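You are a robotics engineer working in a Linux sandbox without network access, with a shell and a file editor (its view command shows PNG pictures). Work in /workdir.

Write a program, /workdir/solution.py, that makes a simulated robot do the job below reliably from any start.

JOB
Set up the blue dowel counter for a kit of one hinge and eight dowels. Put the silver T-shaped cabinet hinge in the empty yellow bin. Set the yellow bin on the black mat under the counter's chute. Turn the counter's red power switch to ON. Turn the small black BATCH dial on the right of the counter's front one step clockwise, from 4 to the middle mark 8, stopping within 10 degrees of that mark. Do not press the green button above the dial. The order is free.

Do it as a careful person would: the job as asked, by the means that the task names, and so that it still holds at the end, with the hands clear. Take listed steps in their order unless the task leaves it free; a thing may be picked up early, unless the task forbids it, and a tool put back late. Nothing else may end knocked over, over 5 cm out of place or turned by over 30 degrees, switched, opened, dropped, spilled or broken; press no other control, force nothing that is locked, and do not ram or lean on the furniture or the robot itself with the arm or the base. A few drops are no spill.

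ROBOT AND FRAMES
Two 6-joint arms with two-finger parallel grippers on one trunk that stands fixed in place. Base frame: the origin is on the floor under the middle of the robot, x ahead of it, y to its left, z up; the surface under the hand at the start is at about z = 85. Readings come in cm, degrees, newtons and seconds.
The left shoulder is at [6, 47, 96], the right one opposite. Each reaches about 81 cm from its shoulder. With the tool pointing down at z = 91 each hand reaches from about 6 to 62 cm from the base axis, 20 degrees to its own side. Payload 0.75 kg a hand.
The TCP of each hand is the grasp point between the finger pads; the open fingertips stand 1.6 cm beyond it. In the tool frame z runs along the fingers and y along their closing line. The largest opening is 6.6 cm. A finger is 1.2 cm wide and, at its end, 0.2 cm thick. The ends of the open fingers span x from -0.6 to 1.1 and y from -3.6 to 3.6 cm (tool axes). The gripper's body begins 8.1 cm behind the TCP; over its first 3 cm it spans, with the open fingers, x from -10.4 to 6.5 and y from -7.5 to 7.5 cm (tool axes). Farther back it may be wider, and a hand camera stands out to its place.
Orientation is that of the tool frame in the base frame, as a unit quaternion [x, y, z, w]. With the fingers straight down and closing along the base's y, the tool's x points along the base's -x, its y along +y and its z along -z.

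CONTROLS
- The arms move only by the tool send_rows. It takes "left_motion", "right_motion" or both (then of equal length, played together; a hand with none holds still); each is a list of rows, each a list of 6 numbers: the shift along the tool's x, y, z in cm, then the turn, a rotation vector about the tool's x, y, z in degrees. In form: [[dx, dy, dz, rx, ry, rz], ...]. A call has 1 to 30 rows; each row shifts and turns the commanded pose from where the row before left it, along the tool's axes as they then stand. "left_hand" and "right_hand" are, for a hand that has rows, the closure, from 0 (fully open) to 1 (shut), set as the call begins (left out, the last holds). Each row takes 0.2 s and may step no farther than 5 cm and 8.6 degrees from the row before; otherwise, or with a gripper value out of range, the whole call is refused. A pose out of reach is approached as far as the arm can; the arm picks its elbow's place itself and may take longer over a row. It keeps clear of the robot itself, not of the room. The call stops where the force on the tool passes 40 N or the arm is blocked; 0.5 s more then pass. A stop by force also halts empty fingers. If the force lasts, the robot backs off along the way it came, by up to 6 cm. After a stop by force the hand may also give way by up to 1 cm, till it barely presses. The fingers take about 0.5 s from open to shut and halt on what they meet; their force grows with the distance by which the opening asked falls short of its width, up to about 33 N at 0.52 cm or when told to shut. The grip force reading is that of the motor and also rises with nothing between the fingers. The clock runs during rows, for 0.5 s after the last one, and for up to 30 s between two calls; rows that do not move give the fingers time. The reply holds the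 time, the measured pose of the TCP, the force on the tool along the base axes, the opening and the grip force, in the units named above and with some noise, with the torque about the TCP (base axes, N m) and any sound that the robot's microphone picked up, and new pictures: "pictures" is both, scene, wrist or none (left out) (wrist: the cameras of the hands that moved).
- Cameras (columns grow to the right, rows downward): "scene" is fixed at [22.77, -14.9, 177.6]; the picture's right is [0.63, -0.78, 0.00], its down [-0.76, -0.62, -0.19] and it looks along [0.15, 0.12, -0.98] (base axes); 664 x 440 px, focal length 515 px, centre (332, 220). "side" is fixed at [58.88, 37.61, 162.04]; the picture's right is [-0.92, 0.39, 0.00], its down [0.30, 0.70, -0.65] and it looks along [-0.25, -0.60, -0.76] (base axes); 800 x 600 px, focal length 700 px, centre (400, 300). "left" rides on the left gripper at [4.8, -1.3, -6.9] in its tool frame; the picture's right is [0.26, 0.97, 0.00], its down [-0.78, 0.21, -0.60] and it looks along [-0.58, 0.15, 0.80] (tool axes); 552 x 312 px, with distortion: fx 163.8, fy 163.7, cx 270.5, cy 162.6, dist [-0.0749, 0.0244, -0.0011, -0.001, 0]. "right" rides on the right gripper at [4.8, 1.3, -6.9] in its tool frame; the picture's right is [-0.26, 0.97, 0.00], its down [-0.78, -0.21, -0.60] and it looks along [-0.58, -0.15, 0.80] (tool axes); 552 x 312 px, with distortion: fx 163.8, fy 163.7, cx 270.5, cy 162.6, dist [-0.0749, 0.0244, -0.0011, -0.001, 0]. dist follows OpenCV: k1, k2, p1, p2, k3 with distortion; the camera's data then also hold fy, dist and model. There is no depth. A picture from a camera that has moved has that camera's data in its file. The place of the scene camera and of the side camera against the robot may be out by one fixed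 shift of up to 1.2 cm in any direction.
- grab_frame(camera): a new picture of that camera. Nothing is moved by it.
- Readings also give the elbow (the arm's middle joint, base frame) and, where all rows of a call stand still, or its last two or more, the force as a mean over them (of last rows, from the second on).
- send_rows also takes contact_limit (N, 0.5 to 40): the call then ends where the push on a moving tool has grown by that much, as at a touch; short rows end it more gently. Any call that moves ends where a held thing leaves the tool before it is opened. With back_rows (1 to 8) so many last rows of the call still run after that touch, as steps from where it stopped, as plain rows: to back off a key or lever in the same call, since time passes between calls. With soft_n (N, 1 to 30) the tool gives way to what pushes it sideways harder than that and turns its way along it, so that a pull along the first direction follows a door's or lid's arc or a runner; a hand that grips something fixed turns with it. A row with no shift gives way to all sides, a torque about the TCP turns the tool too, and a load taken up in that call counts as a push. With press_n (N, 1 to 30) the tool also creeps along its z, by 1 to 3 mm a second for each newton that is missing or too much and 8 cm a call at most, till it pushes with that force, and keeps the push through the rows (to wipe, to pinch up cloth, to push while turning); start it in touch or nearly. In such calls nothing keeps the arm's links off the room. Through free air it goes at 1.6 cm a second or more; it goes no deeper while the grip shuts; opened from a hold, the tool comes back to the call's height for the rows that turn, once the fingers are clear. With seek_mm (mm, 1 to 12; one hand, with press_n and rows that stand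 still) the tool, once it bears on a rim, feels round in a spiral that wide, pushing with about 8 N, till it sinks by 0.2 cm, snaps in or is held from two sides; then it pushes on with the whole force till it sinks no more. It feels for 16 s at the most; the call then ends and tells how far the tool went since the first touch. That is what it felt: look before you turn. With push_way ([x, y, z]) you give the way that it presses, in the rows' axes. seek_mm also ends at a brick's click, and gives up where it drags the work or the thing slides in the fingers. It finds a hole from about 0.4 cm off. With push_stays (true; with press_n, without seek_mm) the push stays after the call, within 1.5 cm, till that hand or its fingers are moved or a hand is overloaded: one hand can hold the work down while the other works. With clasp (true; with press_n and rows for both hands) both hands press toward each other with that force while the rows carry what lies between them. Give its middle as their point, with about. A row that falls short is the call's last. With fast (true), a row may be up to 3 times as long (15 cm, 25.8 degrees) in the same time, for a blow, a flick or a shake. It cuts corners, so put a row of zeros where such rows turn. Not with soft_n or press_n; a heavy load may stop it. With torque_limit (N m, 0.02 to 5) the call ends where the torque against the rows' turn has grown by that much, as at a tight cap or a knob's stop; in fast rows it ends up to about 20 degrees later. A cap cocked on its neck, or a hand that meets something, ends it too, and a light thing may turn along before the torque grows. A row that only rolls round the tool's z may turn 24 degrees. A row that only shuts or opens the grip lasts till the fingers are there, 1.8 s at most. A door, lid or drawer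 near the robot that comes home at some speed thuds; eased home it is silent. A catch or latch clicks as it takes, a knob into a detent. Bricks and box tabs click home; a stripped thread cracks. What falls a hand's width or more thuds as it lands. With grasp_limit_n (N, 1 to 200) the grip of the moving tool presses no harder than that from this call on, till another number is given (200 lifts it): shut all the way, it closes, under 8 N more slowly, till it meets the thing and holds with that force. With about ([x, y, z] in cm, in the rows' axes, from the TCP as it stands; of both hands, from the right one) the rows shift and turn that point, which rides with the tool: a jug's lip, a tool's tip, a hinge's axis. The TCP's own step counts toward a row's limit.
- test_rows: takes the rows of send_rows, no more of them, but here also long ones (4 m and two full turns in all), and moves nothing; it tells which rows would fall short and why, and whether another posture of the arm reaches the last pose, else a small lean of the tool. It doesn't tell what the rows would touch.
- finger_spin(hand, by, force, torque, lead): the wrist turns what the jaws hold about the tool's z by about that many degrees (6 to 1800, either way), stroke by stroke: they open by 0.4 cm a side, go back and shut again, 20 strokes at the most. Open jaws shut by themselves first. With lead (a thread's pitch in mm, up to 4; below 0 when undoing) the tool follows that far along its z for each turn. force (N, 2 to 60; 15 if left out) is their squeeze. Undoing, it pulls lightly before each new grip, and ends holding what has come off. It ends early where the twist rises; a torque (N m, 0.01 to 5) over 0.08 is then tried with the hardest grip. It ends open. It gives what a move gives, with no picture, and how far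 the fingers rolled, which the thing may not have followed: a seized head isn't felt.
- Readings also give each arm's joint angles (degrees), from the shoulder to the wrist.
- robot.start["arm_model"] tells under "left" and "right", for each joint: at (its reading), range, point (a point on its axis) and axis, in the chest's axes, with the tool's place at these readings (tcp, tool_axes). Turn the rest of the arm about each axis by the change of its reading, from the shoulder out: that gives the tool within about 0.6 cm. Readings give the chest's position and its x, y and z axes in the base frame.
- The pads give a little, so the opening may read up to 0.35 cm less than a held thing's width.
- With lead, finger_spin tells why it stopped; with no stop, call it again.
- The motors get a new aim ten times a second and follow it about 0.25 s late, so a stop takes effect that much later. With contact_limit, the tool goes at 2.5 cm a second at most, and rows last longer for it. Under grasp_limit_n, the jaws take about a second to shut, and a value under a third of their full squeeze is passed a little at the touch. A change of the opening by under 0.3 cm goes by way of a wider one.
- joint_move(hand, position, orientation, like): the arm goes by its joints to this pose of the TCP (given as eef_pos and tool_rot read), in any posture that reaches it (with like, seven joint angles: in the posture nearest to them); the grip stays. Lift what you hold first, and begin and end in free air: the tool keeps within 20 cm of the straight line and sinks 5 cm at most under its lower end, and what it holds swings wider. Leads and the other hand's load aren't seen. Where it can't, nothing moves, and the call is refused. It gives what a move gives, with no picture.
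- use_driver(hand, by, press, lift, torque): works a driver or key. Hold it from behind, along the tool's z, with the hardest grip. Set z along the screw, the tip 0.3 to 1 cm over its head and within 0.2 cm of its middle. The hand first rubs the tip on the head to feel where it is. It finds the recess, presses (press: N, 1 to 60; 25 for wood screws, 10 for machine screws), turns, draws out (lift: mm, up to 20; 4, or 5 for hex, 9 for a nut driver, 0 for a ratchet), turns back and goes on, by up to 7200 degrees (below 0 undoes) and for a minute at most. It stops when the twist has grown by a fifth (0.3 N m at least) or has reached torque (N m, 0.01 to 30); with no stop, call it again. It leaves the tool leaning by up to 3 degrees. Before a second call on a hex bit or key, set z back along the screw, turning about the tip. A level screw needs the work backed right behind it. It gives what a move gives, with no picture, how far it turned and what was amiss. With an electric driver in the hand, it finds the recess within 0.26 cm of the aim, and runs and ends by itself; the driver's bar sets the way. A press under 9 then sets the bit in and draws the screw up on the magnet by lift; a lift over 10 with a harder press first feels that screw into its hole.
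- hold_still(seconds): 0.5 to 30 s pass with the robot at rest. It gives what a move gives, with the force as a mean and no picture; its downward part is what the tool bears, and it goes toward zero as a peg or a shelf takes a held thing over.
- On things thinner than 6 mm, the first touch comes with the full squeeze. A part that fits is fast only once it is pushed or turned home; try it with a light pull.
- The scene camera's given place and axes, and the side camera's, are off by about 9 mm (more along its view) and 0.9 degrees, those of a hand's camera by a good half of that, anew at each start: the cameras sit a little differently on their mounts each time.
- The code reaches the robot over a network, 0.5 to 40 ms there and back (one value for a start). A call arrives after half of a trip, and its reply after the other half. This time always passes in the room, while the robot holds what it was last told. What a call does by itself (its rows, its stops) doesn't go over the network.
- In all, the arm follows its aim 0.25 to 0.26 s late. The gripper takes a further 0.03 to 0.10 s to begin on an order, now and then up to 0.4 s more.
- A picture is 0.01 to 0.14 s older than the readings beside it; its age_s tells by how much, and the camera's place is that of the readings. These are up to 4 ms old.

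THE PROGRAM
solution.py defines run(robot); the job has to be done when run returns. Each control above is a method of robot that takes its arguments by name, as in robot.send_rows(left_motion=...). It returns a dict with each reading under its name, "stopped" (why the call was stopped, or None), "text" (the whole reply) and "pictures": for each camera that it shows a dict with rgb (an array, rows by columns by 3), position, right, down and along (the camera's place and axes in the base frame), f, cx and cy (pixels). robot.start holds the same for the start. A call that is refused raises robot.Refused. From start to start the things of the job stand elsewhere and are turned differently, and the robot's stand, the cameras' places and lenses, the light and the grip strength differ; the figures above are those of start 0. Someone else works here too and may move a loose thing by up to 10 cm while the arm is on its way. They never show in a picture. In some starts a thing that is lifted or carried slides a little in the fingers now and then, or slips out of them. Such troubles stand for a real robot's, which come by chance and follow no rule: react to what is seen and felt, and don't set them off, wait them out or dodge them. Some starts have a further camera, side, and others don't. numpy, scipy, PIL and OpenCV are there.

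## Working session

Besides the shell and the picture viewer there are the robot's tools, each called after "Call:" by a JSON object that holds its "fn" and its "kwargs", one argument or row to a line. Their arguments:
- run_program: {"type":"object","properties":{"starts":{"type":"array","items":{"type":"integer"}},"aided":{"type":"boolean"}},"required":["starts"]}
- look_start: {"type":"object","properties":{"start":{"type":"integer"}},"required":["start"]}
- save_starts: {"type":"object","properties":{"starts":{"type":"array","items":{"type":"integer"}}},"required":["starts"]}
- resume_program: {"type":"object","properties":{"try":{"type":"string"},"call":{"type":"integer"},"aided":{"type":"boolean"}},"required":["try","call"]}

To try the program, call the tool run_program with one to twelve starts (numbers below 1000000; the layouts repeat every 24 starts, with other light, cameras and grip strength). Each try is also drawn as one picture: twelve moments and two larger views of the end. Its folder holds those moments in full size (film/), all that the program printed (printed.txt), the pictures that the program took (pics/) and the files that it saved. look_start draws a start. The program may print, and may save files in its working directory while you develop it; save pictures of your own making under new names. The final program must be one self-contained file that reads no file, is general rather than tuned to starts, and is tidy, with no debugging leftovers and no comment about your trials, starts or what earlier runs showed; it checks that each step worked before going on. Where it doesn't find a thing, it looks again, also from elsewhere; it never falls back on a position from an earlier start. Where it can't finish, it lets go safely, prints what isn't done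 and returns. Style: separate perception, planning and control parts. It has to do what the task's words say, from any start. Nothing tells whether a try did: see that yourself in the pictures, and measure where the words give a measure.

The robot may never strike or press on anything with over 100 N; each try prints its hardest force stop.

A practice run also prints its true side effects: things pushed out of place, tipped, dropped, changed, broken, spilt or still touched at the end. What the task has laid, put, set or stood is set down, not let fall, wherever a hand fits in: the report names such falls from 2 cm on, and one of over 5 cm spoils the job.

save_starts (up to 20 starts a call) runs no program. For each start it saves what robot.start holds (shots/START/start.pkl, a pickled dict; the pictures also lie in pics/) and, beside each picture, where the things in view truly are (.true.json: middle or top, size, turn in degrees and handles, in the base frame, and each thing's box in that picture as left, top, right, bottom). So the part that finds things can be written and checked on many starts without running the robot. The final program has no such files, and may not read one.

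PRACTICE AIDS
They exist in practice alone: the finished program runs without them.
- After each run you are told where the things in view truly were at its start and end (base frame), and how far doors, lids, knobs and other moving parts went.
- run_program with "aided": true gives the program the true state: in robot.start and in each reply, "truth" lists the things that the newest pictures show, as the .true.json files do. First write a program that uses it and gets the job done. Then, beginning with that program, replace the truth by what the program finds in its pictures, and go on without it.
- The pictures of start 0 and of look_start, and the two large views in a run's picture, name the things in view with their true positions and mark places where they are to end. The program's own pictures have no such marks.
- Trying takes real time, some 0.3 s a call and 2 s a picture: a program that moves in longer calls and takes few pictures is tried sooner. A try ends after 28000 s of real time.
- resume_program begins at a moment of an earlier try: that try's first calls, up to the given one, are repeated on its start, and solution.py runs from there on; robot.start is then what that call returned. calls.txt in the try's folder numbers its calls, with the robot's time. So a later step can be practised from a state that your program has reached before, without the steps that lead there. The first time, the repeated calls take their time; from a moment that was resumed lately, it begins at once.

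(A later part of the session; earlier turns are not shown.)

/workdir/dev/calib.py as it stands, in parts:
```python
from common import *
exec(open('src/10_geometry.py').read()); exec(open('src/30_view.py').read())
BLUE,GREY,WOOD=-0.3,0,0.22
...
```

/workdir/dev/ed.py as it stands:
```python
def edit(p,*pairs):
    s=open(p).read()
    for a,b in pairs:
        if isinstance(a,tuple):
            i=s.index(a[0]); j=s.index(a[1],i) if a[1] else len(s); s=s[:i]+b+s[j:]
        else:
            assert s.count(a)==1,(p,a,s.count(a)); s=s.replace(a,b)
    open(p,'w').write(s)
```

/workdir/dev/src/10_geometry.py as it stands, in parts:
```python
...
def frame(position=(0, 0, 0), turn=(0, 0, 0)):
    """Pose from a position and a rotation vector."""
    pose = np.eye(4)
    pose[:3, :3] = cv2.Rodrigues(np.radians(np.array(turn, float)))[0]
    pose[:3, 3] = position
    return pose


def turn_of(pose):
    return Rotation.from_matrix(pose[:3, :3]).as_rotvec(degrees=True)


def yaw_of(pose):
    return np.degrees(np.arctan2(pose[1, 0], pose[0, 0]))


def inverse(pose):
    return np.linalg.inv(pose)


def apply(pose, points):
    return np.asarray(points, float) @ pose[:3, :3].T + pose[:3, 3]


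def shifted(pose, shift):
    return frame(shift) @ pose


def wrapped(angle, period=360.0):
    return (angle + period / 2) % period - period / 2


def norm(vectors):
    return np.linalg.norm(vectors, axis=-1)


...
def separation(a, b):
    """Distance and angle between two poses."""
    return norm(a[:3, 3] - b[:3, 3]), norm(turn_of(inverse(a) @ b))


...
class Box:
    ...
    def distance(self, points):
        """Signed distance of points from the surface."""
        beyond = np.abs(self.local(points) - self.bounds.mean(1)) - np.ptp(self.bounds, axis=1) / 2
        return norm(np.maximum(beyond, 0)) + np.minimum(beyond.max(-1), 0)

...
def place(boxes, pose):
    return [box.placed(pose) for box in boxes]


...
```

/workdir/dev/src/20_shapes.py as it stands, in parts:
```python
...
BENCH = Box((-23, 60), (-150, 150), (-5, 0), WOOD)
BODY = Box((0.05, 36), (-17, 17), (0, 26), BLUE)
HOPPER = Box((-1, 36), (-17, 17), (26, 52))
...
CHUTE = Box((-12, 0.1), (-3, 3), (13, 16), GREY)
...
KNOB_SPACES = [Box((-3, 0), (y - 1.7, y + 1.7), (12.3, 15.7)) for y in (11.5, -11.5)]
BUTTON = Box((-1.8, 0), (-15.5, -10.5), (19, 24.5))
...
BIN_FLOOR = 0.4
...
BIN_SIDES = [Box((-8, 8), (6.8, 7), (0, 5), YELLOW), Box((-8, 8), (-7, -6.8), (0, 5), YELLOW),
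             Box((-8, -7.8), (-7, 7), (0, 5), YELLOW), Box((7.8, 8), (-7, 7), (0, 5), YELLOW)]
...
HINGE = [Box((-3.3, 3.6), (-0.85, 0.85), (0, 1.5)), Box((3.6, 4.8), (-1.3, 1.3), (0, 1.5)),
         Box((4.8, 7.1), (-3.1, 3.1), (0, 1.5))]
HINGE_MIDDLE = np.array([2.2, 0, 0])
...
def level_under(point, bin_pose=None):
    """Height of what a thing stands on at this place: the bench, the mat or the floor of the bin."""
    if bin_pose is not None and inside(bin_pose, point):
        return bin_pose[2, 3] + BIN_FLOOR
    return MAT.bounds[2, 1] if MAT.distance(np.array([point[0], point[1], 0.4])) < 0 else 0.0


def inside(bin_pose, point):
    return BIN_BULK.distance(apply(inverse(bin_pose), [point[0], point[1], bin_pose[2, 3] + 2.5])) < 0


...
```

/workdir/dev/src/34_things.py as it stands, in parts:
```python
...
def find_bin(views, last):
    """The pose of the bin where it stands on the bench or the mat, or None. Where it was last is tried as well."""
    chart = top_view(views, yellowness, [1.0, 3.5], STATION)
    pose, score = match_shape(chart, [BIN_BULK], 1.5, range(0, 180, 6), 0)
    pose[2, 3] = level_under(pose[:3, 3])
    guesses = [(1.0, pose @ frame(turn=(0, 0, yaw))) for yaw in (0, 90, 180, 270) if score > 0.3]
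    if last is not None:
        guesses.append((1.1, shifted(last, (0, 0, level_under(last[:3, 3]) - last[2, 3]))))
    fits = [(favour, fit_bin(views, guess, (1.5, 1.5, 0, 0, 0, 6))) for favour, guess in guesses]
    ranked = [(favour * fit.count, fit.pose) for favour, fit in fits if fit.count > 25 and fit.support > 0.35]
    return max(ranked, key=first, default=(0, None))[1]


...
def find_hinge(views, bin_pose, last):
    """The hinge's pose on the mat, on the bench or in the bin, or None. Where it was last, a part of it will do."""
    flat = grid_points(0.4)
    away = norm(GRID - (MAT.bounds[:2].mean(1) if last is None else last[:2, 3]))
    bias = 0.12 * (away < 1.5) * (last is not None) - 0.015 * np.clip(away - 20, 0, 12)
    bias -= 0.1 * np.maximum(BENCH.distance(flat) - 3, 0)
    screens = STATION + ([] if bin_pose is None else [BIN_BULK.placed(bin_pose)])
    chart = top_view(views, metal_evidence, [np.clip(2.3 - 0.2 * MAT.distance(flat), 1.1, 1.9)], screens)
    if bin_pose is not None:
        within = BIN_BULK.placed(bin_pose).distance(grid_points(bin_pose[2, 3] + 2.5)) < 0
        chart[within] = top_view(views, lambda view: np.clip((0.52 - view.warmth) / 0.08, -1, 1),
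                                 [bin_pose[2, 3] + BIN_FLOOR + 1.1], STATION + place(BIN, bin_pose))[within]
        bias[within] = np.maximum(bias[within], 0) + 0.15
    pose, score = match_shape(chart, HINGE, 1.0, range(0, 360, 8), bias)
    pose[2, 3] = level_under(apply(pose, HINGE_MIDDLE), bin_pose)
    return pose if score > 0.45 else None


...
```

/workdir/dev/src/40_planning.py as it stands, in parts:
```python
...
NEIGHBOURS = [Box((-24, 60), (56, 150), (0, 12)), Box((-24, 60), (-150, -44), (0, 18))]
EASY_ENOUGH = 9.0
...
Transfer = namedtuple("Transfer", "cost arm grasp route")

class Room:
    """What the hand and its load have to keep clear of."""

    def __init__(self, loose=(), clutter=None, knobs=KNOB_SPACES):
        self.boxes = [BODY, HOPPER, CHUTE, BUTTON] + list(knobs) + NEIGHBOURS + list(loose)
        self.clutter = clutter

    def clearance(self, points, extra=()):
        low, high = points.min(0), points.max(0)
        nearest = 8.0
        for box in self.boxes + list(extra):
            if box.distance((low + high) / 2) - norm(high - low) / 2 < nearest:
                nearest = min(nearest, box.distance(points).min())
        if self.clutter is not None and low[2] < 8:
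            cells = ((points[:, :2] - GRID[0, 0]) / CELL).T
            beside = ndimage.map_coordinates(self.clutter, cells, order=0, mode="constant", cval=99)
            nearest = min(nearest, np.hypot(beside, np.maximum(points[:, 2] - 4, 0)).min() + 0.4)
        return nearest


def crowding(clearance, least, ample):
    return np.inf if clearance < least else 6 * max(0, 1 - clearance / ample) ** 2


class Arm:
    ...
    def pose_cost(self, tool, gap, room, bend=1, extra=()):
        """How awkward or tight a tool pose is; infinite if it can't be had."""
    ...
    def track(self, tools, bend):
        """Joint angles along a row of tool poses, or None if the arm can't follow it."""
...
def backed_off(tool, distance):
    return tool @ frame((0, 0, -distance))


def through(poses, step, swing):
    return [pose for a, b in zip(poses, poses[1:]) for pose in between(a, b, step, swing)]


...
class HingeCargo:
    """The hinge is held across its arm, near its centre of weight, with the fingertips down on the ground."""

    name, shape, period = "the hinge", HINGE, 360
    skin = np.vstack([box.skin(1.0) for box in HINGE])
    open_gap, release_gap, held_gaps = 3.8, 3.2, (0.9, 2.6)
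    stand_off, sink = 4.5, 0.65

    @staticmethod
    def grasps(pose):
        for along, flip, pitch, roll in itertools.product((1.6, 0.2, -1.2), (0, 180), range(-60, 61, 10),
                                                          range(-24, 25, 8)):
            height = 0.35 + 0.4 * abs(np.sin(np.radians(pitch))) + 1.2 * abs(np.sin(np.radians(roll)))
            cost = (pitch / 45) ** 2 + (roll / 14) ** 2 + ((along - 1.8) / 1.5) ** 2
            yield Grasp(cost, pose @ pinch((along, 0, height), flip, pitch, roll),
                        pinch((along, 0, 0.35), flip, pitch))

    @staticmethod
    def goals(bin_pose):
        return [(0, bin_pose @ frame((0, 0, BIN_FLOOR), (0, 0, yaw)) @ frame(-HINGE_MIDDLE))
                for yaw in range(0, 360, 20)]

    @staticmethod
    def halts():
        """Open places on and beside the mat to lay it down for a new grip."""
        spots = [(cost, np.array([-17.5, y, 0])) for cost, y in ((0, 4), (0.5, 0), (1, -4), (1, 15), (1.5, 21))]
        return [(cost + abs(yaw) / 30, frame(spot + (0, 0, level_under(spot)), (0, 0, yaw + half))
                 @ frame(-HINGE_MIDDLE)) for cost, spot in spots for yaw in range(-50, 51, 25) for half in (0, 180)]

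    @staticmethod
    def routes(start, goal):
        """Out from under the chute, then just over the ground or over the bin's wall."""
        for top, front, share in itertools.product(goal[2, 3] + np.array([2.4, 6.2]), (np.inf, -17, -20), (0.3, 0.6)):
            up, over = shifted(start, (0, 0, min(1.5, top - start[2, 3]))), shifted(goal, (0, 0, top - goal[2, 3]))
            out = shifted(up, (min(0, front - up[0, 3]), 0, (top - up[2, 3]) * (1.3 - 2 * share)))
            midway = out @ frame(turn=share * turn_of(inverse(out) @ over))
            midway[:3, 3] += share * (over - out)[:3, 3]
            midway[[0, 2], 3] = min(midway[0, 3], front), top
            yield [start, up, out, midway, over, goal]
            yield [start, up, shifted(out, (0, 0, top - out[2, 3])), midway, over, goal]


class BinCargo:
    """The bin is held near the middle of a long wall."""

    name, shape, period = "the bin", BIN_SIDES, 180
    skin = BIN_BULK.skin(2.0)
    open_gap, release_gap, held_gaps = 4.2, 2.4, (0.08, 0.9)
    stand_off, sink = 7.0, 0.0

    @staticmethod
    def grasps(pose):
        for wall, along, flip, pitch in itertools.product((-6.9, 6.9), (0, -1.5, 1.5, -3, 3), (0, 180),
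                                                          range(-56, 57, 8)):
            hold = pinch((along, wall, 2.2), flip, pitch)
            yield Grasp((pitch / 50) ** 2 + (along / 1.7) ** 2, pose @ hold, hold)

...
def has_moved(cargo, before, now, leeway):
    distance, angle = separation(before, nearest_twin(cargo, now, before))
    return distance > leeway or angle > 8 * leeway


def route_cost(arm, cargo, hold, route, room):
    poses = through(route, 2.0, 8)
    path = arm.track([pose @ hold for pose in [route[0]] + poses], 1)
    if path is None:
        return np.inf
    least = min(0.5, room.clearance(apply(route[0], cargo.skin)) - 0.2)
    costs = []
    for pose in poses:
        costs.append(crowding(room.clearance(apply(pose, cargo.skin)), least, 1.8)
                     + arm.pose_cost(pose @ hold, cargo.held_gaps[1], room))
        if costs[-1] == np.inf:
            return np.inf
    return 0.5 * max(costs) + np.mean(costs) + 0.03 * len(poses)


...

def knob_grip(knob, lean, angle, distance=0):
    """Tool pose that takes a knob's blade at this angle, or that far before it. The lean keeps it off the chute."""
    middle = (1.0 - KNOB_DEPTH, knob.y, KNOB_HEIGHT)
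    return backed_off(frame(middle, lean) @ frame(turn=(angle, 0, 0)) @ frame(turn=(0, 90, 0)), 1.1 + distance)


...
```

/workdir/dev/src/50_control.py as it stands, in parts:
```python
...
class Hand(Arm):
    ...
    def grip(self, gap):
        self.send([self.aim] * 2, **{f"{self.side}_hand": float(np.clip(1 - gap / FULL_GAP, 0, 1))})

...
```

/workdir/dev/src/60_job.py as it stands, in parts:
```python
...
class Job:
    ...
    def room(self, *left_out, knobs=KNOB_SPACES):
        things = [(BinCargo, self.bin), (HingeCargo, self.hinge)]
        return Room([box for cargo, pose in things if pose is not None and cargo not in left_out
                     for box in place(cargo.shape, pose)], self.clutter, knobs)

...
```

View /workdir/dev/m0.jpg

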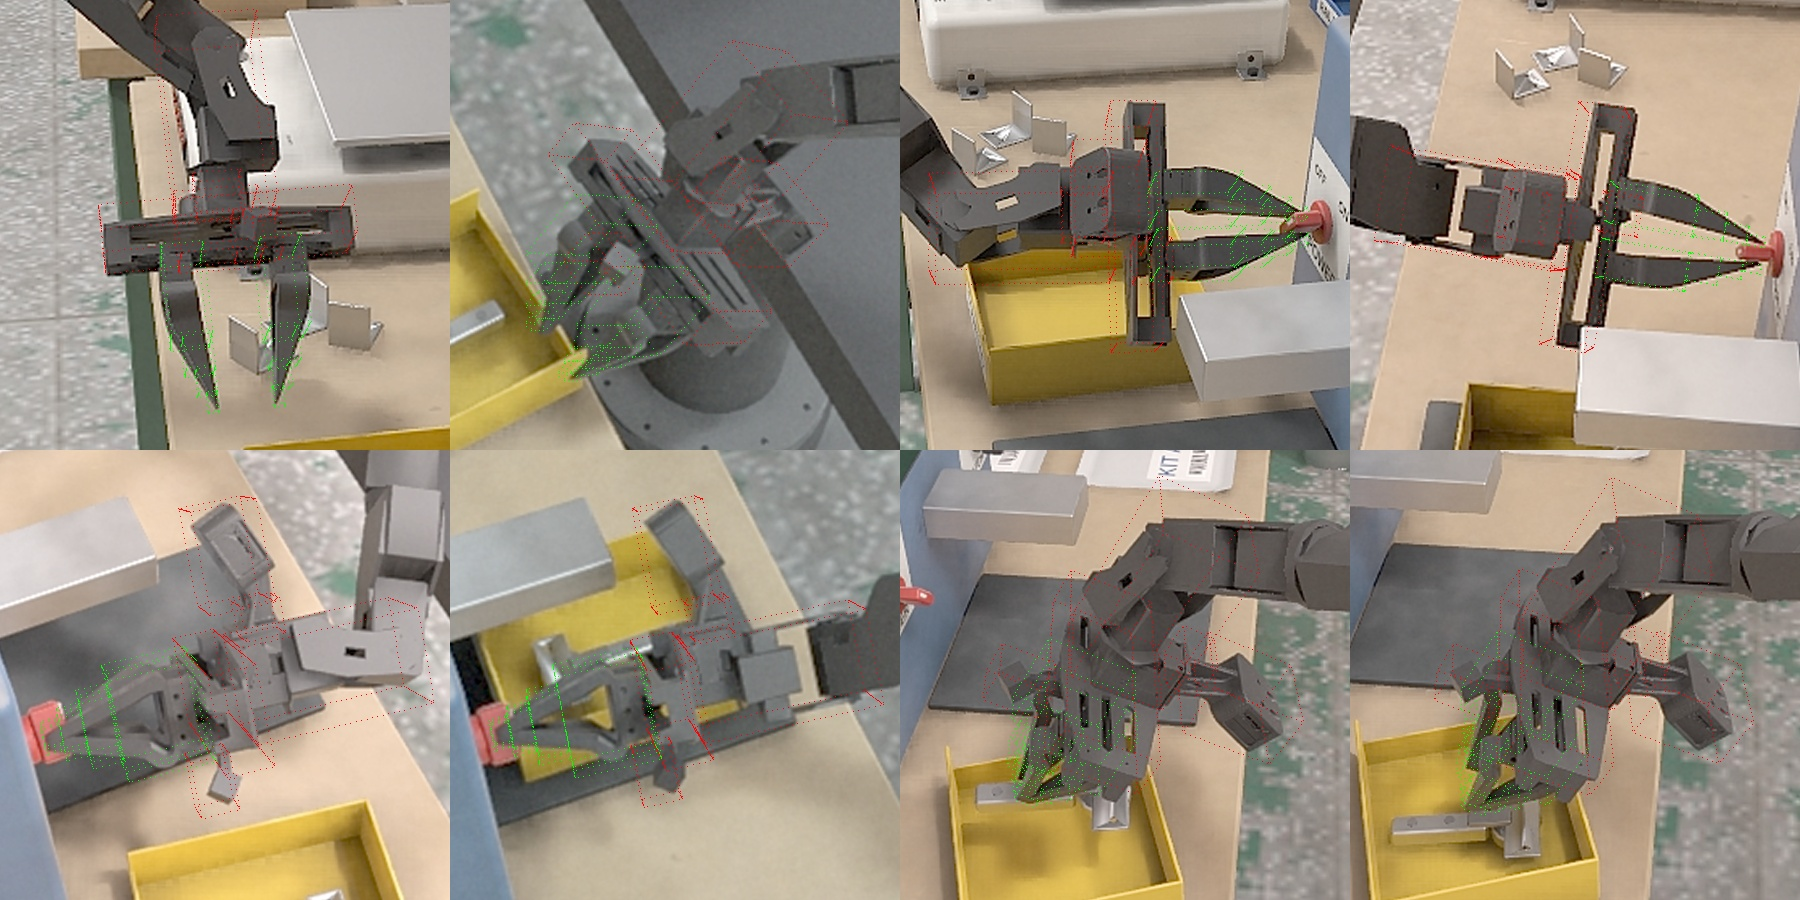

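```bash
cd /workdir/dev; python - <<'EOF'
from ed import edit
edit('src/10_geometry.py',
 ('''    return Rotation.from_matrix(pose[:3, :3]).as_rotvec(degrees=True)''','''    return np.degrees(cv2.Rodrigues(np.ascontiguousarray(pose[:3, :3]))[0].ravel())'''))
edit('src/20_shapes.py',
 ('''def inside(''','''def at_rest(pose, middle=(0, 0, 0), bin_pose=None):
    """The pose of a thing that lies flat on whatever is under its middle."""
    return frame((*pose[:2, 3], level_under(apply(pose, middle), bin_pose)), (0, 0, yaw_of(pose)))


def inside('''))
edit('src/34_things.py',
 ('''    pose[2, 3] = level_under(pose[:3, 3])
    guesses = [(1.0, pose @ frame''','''    guesses = [(1.0, at_rest(pose) @ frame'''),
 ('shifted(last, (0, 0, level_under(last[:3, 3]) - last[2, 3]))','at_rest(last)'),
 ('''    pose[2, 3] = level_under(apply(pose, HINGE_MIDDLE), bin_pose)
    return pose if''','''    return at_rest(pose, HINGE_MIDDLE, bin_pose) if'''))
edit('src/40_planning.py',
 (('class Room','    def clearance'),'''class Room:
    """What the hand and its load have to keep clear of."""

    def __init__(self, loose=(), clutter=None, knobs=KNOB_SPACES):
        self.boxes = [BODY, HOPPER, CHUTE, BUTTON] + list(knobs) + NEIGHBOURS + list(loose)
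        self.clutter = clutter

'''),
 ('''        for box in self.boxes + list(extra):
            if box.distance((low + high) / 2) - norm(high - low) / 2 < nearest:
                nearest = min(nearest, box.distance(points).min())
''','''        boxes = self.boxes + list(extra)
        extents = np.array([box.extent for box in boxes])
        apart = norm(np.maximum(np.maximum(extents[:, 0] - high, low - extents[:, 1]), 0))
        for index in apart.argsort():
            if apart[index] <= max(nearest, 0):
                nearest = min(nearest, boxes[index].distance(points).min())
'''),
 ('6 * max(0, 1 - clearance / ample) ** 2','max(0, ample / max(clearance, 0.5) - 1) ** 2'),
 ('''range(-60, 61, 10),
                                                          range(-24, 25, 8)):''','''range(-56, 57, 7),
                                                          range(-24, 25, 6)):'''),
 (('''    @staticmethod
    def goals(bin_pose):''','class BinCargo'),'''    @staticmethod
    def laid(cost, middle):
        """Ways to lay it down around a middle: flat, or rolled so little that it settles by itself."""
        return [(cost + (roll / 14) ** 2, middle @ frame((0, 0, 0.02 * abs(roll)), (roll, 0, 0)) @ frame(-HINGE_MIDDLE))
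                for roll in (0, -16, 16)]

    @classmethod
    def goals(cls, bin_pose):
        return [goal for yaw in range(0, 360, 20) for goal in cls.laid(0, bin_pose @ frame((0, 0, BIN_FLOOR), (0, 0, yaw)))]

    @classmethod
    def halts(cls, pose):
        """Open places on and beside the mat to lay it down for a new grip."""
        spots = ((0, 4), (0.5, -1), (1, -5), (1, 16), (1.5, 22), (2, -16))
        return [goal for (cost, y), yaw in itertools.product(spots, yaw_of(pose) + np.arange(-90, 91, 30))
                for goal in cls.laid(cost + abs(wrapped(yaw, 180)) / 40, at_rest(frame((-18, y, 0), (0, 0, yaw))))]

    @staticmethod
    def routes(start, goal):
        """Out from under the chute, then just over the ground or over the bin's wall."""
        exits = [(0, 0, 1), (-4, 0, 1), (-4, 0, 0), (-8, 0, 0.5), (-8, 0, 0), (-4, -3, 0.5), (-4, 3, 0.5), (-8, -3, 0)]
        for top, (back, aside, rise), share in itertools.product((2.0, goal[2, 3] + 6.2), exits, (0.15, 0.5)):
            up, over = shifted(start, (0, 0, np.clip(top - start[2, 3], 0, 1))), shifted(goal, (0, 0, top - goal[2, 3]))
            out = shifted(up, (back, aside, rise * (top - up[2, 3])))
            midway = shifted(out @ frame(turn=share * turn_of(inverse(out) @ over)), share * (over - out)[:3, 3])
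            midway[[0, 2], 3] = min(midway[0, 3], out[0, 3]), top
            if not back or apply(out, HINGE_MIDDLE)[0] > BENCH.bounds[0, 0]:
                yield [start, up, out, midway, over, goal]


'''),
 ('''(0, -1.5, 1.5, -3, 3), (0, 180),
                                                          range(-56, 57, 8)):''','''(0, -1.5, 1.5, -3, 3), (0, 180),
                                                          range(-55, 56, 5)):'''),
 ('''    def halts():
        """Places beside''','''    def halts(_):
        """Places beside'''),
 ('name, shape, period = "the hinge", HINGE, 360','name, shape, middle, period = "the hinge", HINGE, HINGE_MIDDLE, 360'),
 ('name, shape, period = "the bin", BIN_SIDES, 180','name, shape, middle, period = "the bin", BIN_SIDES, np.zeros(3), 180'),
 (('def route_cost','def knob_grip'),'''def route_cost(arm, cargo, hold, route, room, limit):
    """How tight and long a route is; infinite if it is blocked or dearer than the limit."""
    least = min(0.5, room.clearance(apply(route[0], cargo.skin)) - 0.2)
    for poses in (route[1:-1], through(route, 2.0, 8)):
        costs = []
        for pose in poses:
            costs.append(crowding(room.clearance(apply(pose, cargo.skin)), least, 1.6)
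                         + arm.pose_cost(pose @ hold, np.mean(cargo.held_gaps), room))
            if 0.6 * costs[-1] >= limit:
                return np.inf
    if arm.track([pose @ hold for pose in [route[0]] + poses], 1) is None:
        return np.inf
    return 0.6 * max(costs) + np.mean(costs) + 0.03 * len(poses)


def rank_goals(arm, cargo, hold, goals, room):
    """The goals at which the hand can let go of a thing held like this, each with its cost."""
    ranked = []
    for cost, goal in goals:
        cost += arm.pose_cost(goal @ hold, cargo.release_gap, room)
        if cost < np.inf and room.clearance(apply(goal, cargo.skin)) > 0.5:
            cost += 0.3 * arm.pose_cost(backed_off(goal @ hold, cargo.stand_off), cargo.release_gap, room)
            ranked.append((cost, goal))
    return ranked


def plan_carry(arm, cargo, grasp, ranked_goals, room, limit=np.inf):
    """The best goal and way there for a thing held by this grasp, as (cost, route); no route if over the limit."""
    start, best = grasp.tool @ inverse(grasp.hold), None
    ends = [(cost + separation(start, goal)[1] / 80, goal) for cost, goal in ranked_goals]
    for cost, goal in sorted(ends, key=first)[:4]:
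        for route in cargo.routes(start, goal):
            if cost + 1.2 < limit:
                total = cost + route_cost(arm, cargo, grasp.hold, route, room, limit - cost - 0.5)
                if total < limit:
                    limit, best = total, route
    return limit, best


def plan_transfer(arms, cargo, pose, goals, room):
    """The best arm, grasp and route that take a thing to one of the goals; its cost is infinite if there is none."""
    near = place(cargo.shape, pose)
    picks = []
    for arm, grasp in itertools.product(arms, cargo.grasps(pose)):
        cost = grasp.cost + arm.pose_cost(grasp.tool, cargo.open_gap, room, extra=near)
        if cost < np.inf:
            cost += 0.5 * arm.pose_cost(backed_off(grasp.tool, cargo.stand_off), cargo.open_gap, room)
        if cost < np.inf:
            picks.append((cost, arm, grasp))
    best, tried, ranked = Transfer(np.inf, None, None, None), 0, {}
    for cost, arm, grasp in sorted(picks, key=first):
        if cost + 1.2 > best.cost or tried > (60 if best.arm is None else 25):
            break
        key = arm, grasp.hold.tobytes()
        if key not in ranked:
            ranked[key] = rank_goals(arm, cargo, grasp.hold, goals, room)
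        tried += any(cost + end + 1.2 < best.cost for end, _ in ranked[key])
        rest, route = plan_carry(arm, cargo, grasp, ranked[key], room, best.cost - cost)
        if route:
            best = Transfer(cost + rest, arm, grasp, route)
    return best


def plan_halt(arms, cargo, pose, room, shunned=()):
    halts = [halt for halt in cargo.halts(pose)
             if all(has_moved(cargo, other, at_rest(halt[1], cargo.middle), 2.5) for other in (pose, *shunned))]
    return plan_transfer(arms, cargo, pose, halts, room)


def plan_move(arms, cargo, pose, goals, room):
    """A transfer to a goal or, where that is tight or out of reach, to a halt from which a new grip does better."""
    best, tried = plan_transfer(arms, cargo, pose, goals, room), []
    while best.cost > EASY_ENOUGH and len(tried) < 3:
        stage = plan_halt(arms, cargo, pose, room, tried)
        if stage.cost + 4 >= best.cost:
            break
        tried.append(at_rest(stage.route[-1], cargo.middle))
        onward = plan_transfer(arms, cargo, tried[-1], goals, room)
        best = min(best, stage._replace(cost=stage.cost + 1 + min(onward.cost, 50)), key=first)
    return best


'''))
EOF
export OMP_NUM_THREADS=1 OPENBLAS_NUM_THREADS=1; python t6.py 0 > o0.txt 2>&1 & python t6.py 1 > o1.txt 2>&1; wait; cat o0.txt o1.txt | sort -n
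```

```text
                                    ~~~~~~~~~^^^^^^^^^^^^^^^^^^^^^^^^^^^^^^^^^^^^^^^^^^
                                    ~~~~~~~~~^^^^^^^^^^^^^^^^^^^^^^^^^^^^^^^^^^^^^^^^^^
    r1=Room(place(BIN_SIDES,b)); p1=plan_move(arms,HingeCargo,h,HingeCargo.goals(b),r1); t1=time.time()
    r1=Room(place(BIN_SIDES,b)); p1=plan_move(arms,HingeCargo,h,HingeCargo.goals(b),r1); t1=time.time()
  File "/workdir/dev/t6.py", line 16, in <module>
  File "/workdir/dev/t6.py", line 16, in <module>
  File "<string>", line 28, in clearance
  File "<string>", line 28, in clearance
  File "<string>", line 311, in plan_transfer
  File "<string>", line 311, in plan_transfer
  File "<string>", line 338, in plan_move
  File "<string>", line 338, in plan_move
  File "<string>", line 59, in body_clearance
  File "<string>", line 59, in body_clearance
  File "<string>", line 71, in pose_cost
  File "<string>", line 71, in pose_cost
AttributeError: 'Box' object has no attribute 'extent'
AttributeError: 'Box' object has no attribute 'extent'
Traceback (most recent call last):
Traceback (most recent call last):
```

```bash
cd /workdir/dev && wc -l src/*.py && cat src/00* src/10* src/20* src/25*
```

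```text
  133 src/10_geometry.py
   86 src/20_shapes.py
   77 src/25_chain.py
  116 src/30_view.py
   22 src/31_fingers.py
   66 src/32_register.py
  133 src/34_things.py
   58 src/36_calibration.py
  369 src/40_planning.py
  184 src/50_control.py
  157 src/60_job.py
 1401 total
"""Set up the dowel counter: hinge in the bin, bin on the mat, power ON, batch 8.

Lengths are in cm, angles in degrees and poses are 4 x 4 matrices. Unless said
otherwise they are in the counter's frame: the origin lies on the bench under
the middle of the counter's front, x points into the counter and z up.
"""
import itertools
from collections import namedtuple

import cv2
import numpy as np
from scipy import ndimage
from scipy.spatial.transform import Rotation


# ------------------------------------------------------------------ geometry

def frame(position=(0, 0, 0), turn=(0, 0, 0)):
    """Pose from a position and a rotation vector."""
    pose = np.eye(4)
    pose[:3, :3] = cv2.Rodrigues(np.radians(np.array(turn, float)))[0]
    pose[:3, 3] = position
    return pose


def turn_of(pose):
    return np.degrees(cv2.Rodrigues(np.ascontiguousarray(pose[:3, :3]))[0].ravel())


def yaw_of(pose):
    return np.degrees(np.arctan2(pose[1, 0], pose[0, 0]))


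def inverse(pose):
    return np.linalg.inv(pose)


def apply(pose, points):
    return np.asarray(points, float) @ pose[:3, :3].T + pose[:3, 3]


def shifted(pose, shift):
    return frame(shift) @ pose


def wrapped(angle, period=360.0):
    return (angle + period / 2) % period - period / 2


def norm(vectors):
    return np.linalg.norm(vectors, axis=-1)


def first(option):
    return option[0]


def separation(a, b):
    """Distance and angle between two poses."""
    return norm(a[:3, 3] - b[:3, 3]), norm(turn_of(inverse(a) @ b))


def between(a, b, step, swing):
    """Evenly spaced poses after a, up to and with b."""
    distance, angle = separation(a, b)
    count = max(1, int(np.ceil(max(distance / step, angle / swing))))
    shift, turn = b[:3, 3] - a[:3, 3], turn_of(inverse(a) @ b)
    return [shifted(a @ frame(turn=turn * k / count), shift * k / count) for k in range(1, count + 1)]


class Box:
    """A block with bounds in its own frame. Its tone is how warm it looks; NaN if that is unknown."""

    def __init__(self, x, y, z, tone=np.nan, pose=None):
        self.bounds = np.array([x, y, z], float)
        self.tone = tone
        self.pose = np.eye(4) if pose is None else pose

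    def placed(self, pose):
        return Box(*self.bounds, self.tone, pose @ self.pose)

    def blind(self, margin):
        """A grown copy that only hides what lies behind it."""
        return Box(*(self.bounds + [-margin, margin]), np.nan, self.pose)

    def local(self, points):
        return (points - self.pose[:3, 3]) @ self.pose[:3, :3]

    def distance(self, points):
        """Signed distance of points from the surface."""
        beyond = np.abs(self.local(points) - self.bounds.mean(1)) - np.ptp(self.bounds, axis=1) / 2
        return norm(np.maximum(beyond, 0)) + np.minimum(beyond.max(-1), 0)

    def hit(self, origin, rays):
        """How far rays travel before they enter the block; infinite where they miss it."""
        slope = 1 / (rays @ self.pose[:3, :3] + 1e-12)
        low, high = (self.bounds.T - self.local(origin))[:, None] * slope
        enter, leave = np.minimum(low, high).max(-1), np.maximum(low, high).min(-1)
        return np.where((enter <= leave) & (enter > 0), enter, np.inf)

    def edges(self, spacing):
        """Points along the twelve edges, and the edges' directions there."""
        points, directions = [], []
        for axis in range(3):
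            ticks = list(self.bounds)
            count = max(1, int(np.ptp(ticks[axis]) / spacing))
            ticks[axis] = np.linspace(*ticks[axis], 2 * count + 1)[1::2]
            points += itertools.product(*ticks)
            directions += [self.pose[:3, axis]] * 4 * count
        return apply(self.pose, points), np.array(directions)

    def skin(self, spacing):
        """Points that cover the surface."""
        ticks = [np.linspace(low, high, int(np.ceil((high - low) / spacing)) + 1) for low, high in self.bounds]
        points = np.array(list(itertools.product(*ticks)))
        return apply(self.pose, points[(points[..., None] == self.bounds).any((1, 2))])


def place(boxes, pose):
    return [box.placed(pose) for box in boxes]


def blind(boxes, margin):
    return [box.blind(margin) for box in boxes]


def cast(origin, rays, boxes):
    """Distance to the first block that each ray meets, and that block's tone."""
    hits = np.array([box.hit(origin, rays) for box in boxes])
    distance, tones = hits.min(0), np.array([box.tone for box in boxes])
    return distance, np.where(np.isfinite(distance), tones[hits.argmin(0)], np.nan)


# -------------------------------------------------------------------- shapes

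BLUE, GREY, WOOD, YELLOW = -0.28, 0.0, 0.23, 0.7

BENCH_HEIGHT = 85.0
BENCH = Box((-23, 60), (-150, 150), (-5, 0), WOOD)
BODY = Box((0.05, 36), (-17, 17), (0, 26), BLUE)
HOPPER = Box((-1, 36), (-17, 17), (26, 52))
MAT = Box((-22, 0), (-9, 9), (0, 0.8), GREY)
CHUTE = Box((-12, 0.1), (-3, 3), (13, 16), GREY)
DISPLAY = Box((-0.05, 0.1), (-7.45, 7.45), (19.85, 24.3), GREY)
PANELS = [Box((0, 0.1), (y - 4.05, y + 4.05), (9.95, 18.05), GREY) for y in (11.5, -11.5)]
KNOB_SPACES = [Box((-3, 0), (y - 1.7, y + 1.7), (12.3, 15.7)) for y in (11.5, -11.5)]
BUTTON = Box((-1.8, 0), (-15.5, -10.5), (19, 24.5))
LANDMARKS = [MAT, CHUTE, DISPLAY] + PANELS
BACKDROP = [BENCH, BODY, HOPPER, BUTTON] + KNOB_SPACES
STATION = LANDMARKS + BACKDROP
COUNTER = [BODY, HOPPER, CHUTE, BUTTON] + KNOB_SPACES

# The bin's frame lies under its middle, with x toward its low wall.
BIN_FLOOR = 0.4
BIN_BULK = Box((-8, 8), (-7, 7), (0, 5), YELLOW)
BIN_SIDES = [Box((-8, 8), (6.8, 7), (0, 5), YELLOW), Box((-8, 8), (-7, -6.8), (0, 5), YELLOW),
             Box((-8, -7.8), (-7, 7), (0, 5), YELLOW), Box((7.8, 8), (-7, 7), (0, 5), YELLOW)]
BIN_LOW_WALL = Box((7.8, 8), (-7, 7), (0, 2.5), YELLOW)
BIN_LABEL = Box((8, 8.05), (-5, 5), (-0.1, 2.3))
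BIN = BIN_SIDES[:3] + [BIN_LOW_WALL, BIN_LABEL, Box((-8, 8), (-7, 7), (0, BIN_FLOOR), YELLOW)]

# The hinge's frame lies under the middle of its arm, with x toward the cup and its cross plate.
HINGE = [Box((-3.3, 3.6), (-0.85, 0.85), (0, 1.5)), Box((3.6, 4.8), (-1.3, 1.3), (0, 1.5)),
         Box((4.8, 7.1), (-3.1, 3.1), (0, 1.5))]
HINGE_MIDDLE = np.array([2.2, 0, 0])

# A knob's angle is that of its pointer, clockwise from straight up; rest is its first mark.
Knob = namedtuple("Knob", "name y rest wanted tolerance")
SWITCH = Knob("the power switch", 11.5, -45.0, 45.0, 7.0)
DIAL = Knob("the batch dial", -11.5, -60.0, 0.0, 5.5)
KNOB_HEIGHT, KNOB_DEPTH = 14.0, 2.75

# The middle of the fingertips in the tool frame, and the widest opening.
TIPS = np.array([0.3, 0, 1.6])
FULL_GAP = 6.6


def finger_boxes(gap):
    """The tapering fingers in the tool frame."""
    tiers = [(0.8, 0.6, -1.1, 0), (1.3, 1.1, -2.5, -1.1), (2, 1.7, -4.4, -2.5), (3.1, 2.4, -9.7, -4.4)]
    return [Box((-half, half), sorted((side * gap / 2, side * (gap / 2 + thick))), (back, front), pose=frame(TIPS))
            for side in (-1, 1) for half, thick, back, front in tiers]


def hand_boxes(side):
    """Rail, motor, bracket and camera of a gripper, in the tool frame."""
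    camera = (-2.6, 0) if side == "left" else (0, 2.6)
    return [Box((-2.7, 3.2), (-7.5, 7.5), (-10.8, -8)), Box((-3, 3), (-3, 3), (-22, -10.8)),
            Box((-11.5, -5.2), (-2.7, 2.7), (-13.5, -9.5)), Box((-5.2, -3), (-1.5, 1.5), (-14, -11.5)),
            Box((3.2, 6.7), camera, (-9, -6.6))]


def limb_box(start, end, radius):
    """A block around an arm's link."""
    length = norm(end - start)
    turn = Rotation.align_vectors([(end - start) / length], [(0, 0, 1)])[0].as_rotvec(degrees=True)
    return Box((-radius, radius), (-radius, radius), (-radius, length + radius), pose=frame(start, turn))


def level_under(point, bin_pose=None):
    """Height of what a thing stands on at this place: the bench, the mat or the floor of the bin."""
    if bin_pose is not None and inside(bin_pose, point):
        return bin_pose[2, 3] + BIN_FLOOR
    return MAT.bounds[2, 1] if MAT.distance(np.array([point[0], point[1], 0.4])) < 0 else 0.0


def at_rest(pose, middle=(0, 0, 0), bin_pose=None):
    """The pose of a thing that lies flat on whatever is under its middle."""
    return frame((*pose[:2, 3], level_under(apply(pose, middle), bin_pose)), (0, 0, yaw_of(pose)))


def inside(bin_pose, point):
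    return BIN_BULK.distance(apply(inverse(bin_pose), [point[0], point[1], bin_pose[2, 3] + 2.5])) < 0


def holds_hinge(bin_pose, hinge):
    return all(inside(bin_pose, apply(hinge, HINGE_MIDDLE + (reach, 0, 0))) for reach in (-3.5, 3.5))


# ---------------------------------------------------------------- kinematics

def about_y(angle):
    c, s = np.cos(np.radians(angle)), np.sin(np.radians(angle))
    return np.array([[c, 0, s], [0, 1, 0], [-s, 0, c]])


def about_z(angle):
    c, s = np.cos(np.radians(angle)), np.sin(np.radians(angle))
    return np.array([[c, -s, 0], [s, c, 0], [0, 0, 1]])


class Chain:
    """One arm in the base frame. Its joints are waist, shoulder, elbow, forearm roll, wrist pitch and wrist roll."""

    MOVING = [0, 1, 3, 4, 5, 6]

    def __init__(self, model, chest):
        _, shoulder, elbow, _, wrist, _ = np.array(model["point"])[self.MOVING]
        self.shoulder = shoulder + chest
        self.sense = np.sign(model["axis"][0][2])
        self.upper, self.fore, self.hand = norm(np.diff([shoulder, elbow, wrist, model["tcp"]], axis=0))
        outward = about_z(self.sense * model["at"][0])[:, 0]
        self.crook = np.degrees(np.arctan2((elbow - shoulder) @ outward, (elbow - shoulder)[2])) - model["at"][1]
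        self.low, self.high = np.array(model["range"])[self.MOVING].T

    def links(self, q):
        """A point on each joint's axis, the axes, and the tool's pose."""
        waist = about_z(self.sense * q[0])
        fore = waist @ about_y(q[1] + q[2])
        wrist = fore @ about_z(self.sense * q[3]) @ about_y(q[4])
        elbow = self.shoulder + self.upper * (waist @ about_y(q[1] + self.crook))[:, 2]
        centre = elbow + self.fore * fore[:, 2]
        tool = np.eye(4)
        tool[:3, :3], tool[:3, 3] = wrist @ about_z(self.sense * q[5]), centre + self.hand * wrist[:, 2]
        axes = [self.sense * waist[:, 2], waist[:, 1], waist[:, 1],
                self.sense * fore[:, 2], wrist[:, 1], self.sense * wrist[:, 2]]
        return np.array([self.shoulder, self.shoulder, elbow, centre, centre, centre]), np.array(axes), tool

    def tool(self, q):
        return self.links(q)[2]

    def solve(self, tool, bend):
        """Joint angles for a tool pose, with the wrist pitched to the side of bend; None if it is too far."""
        x, y, z = tool[:3, 3] - self.hand * tool[:3, 2] - self.shoulder
        span = np.sqrt(x * x + y * y + z * z)
        if not 10 < span < self.upper + self.fore:
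            return None
        heading, slope = np.degrees([np.arctan2(y, x), np.arctan2(np.hypot(x, y), z)])
        sides = np.array([self.upper, self.fore])
        rise, fall = np.degrees(np.arccos((sides ** 2 + span ** 2 - sides[::-1] ** 2) / (2 * sides * span)))
        shoulder = slope - rise - self.crook
        m = (about_z(heading) @ about_y(slope + fall)).T @ tool[:3, :3]
        s = 1 if bend >= 0 else -1
        roll, pitch, spin = np.degrees([np.arctan2(s * m[1, 2], s * m[0, 2]),
                                        np.arctan2(s * np.hypot(m[0, 2], m[1, 2]), m[2, 2]),
                                        np.arctan2(s * m[2, 1], -s * m[2, 0])])
        return np.array([self.sense * heading, shoulder, slope + fall - shoulder,
                         self.sense * roll, pitch, self.sense * spin])

    def slack(self, q):
        """Degrees left before a joint limit, a straight elbow, or a straight or folded wrist."""
        return min((q - self.low).min() - 3, (self.high - q).min() - 3,
                   q[2] - self.crook - 15, abs(q[4]) - 6, 105 - abs(q[4]))

    def burden(self, q):
        """The torque of the arm's own weight on each joint, in N m."""
        points, axes, tool = self.links(q)
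        masses = [(2, 7.0, points[[1, 2]].mean(0)), (3, 9.0, points[[2, 3]].mean(0)),
                  (6, 6.5, apply(tool, (-0.7, 0, -11)))]
        torque = np.zeros(6)
        for carriers, weight, centre in masses:
            lever = centre - points[:carriers]
            torque[:carriers] += weight / 100 * (lever[:, 0] * axes[:carriers, 1] - lever[:, 1] * axes[:carriers, 0])
        return torque

cat: 'src/00*': No such file or directory
```

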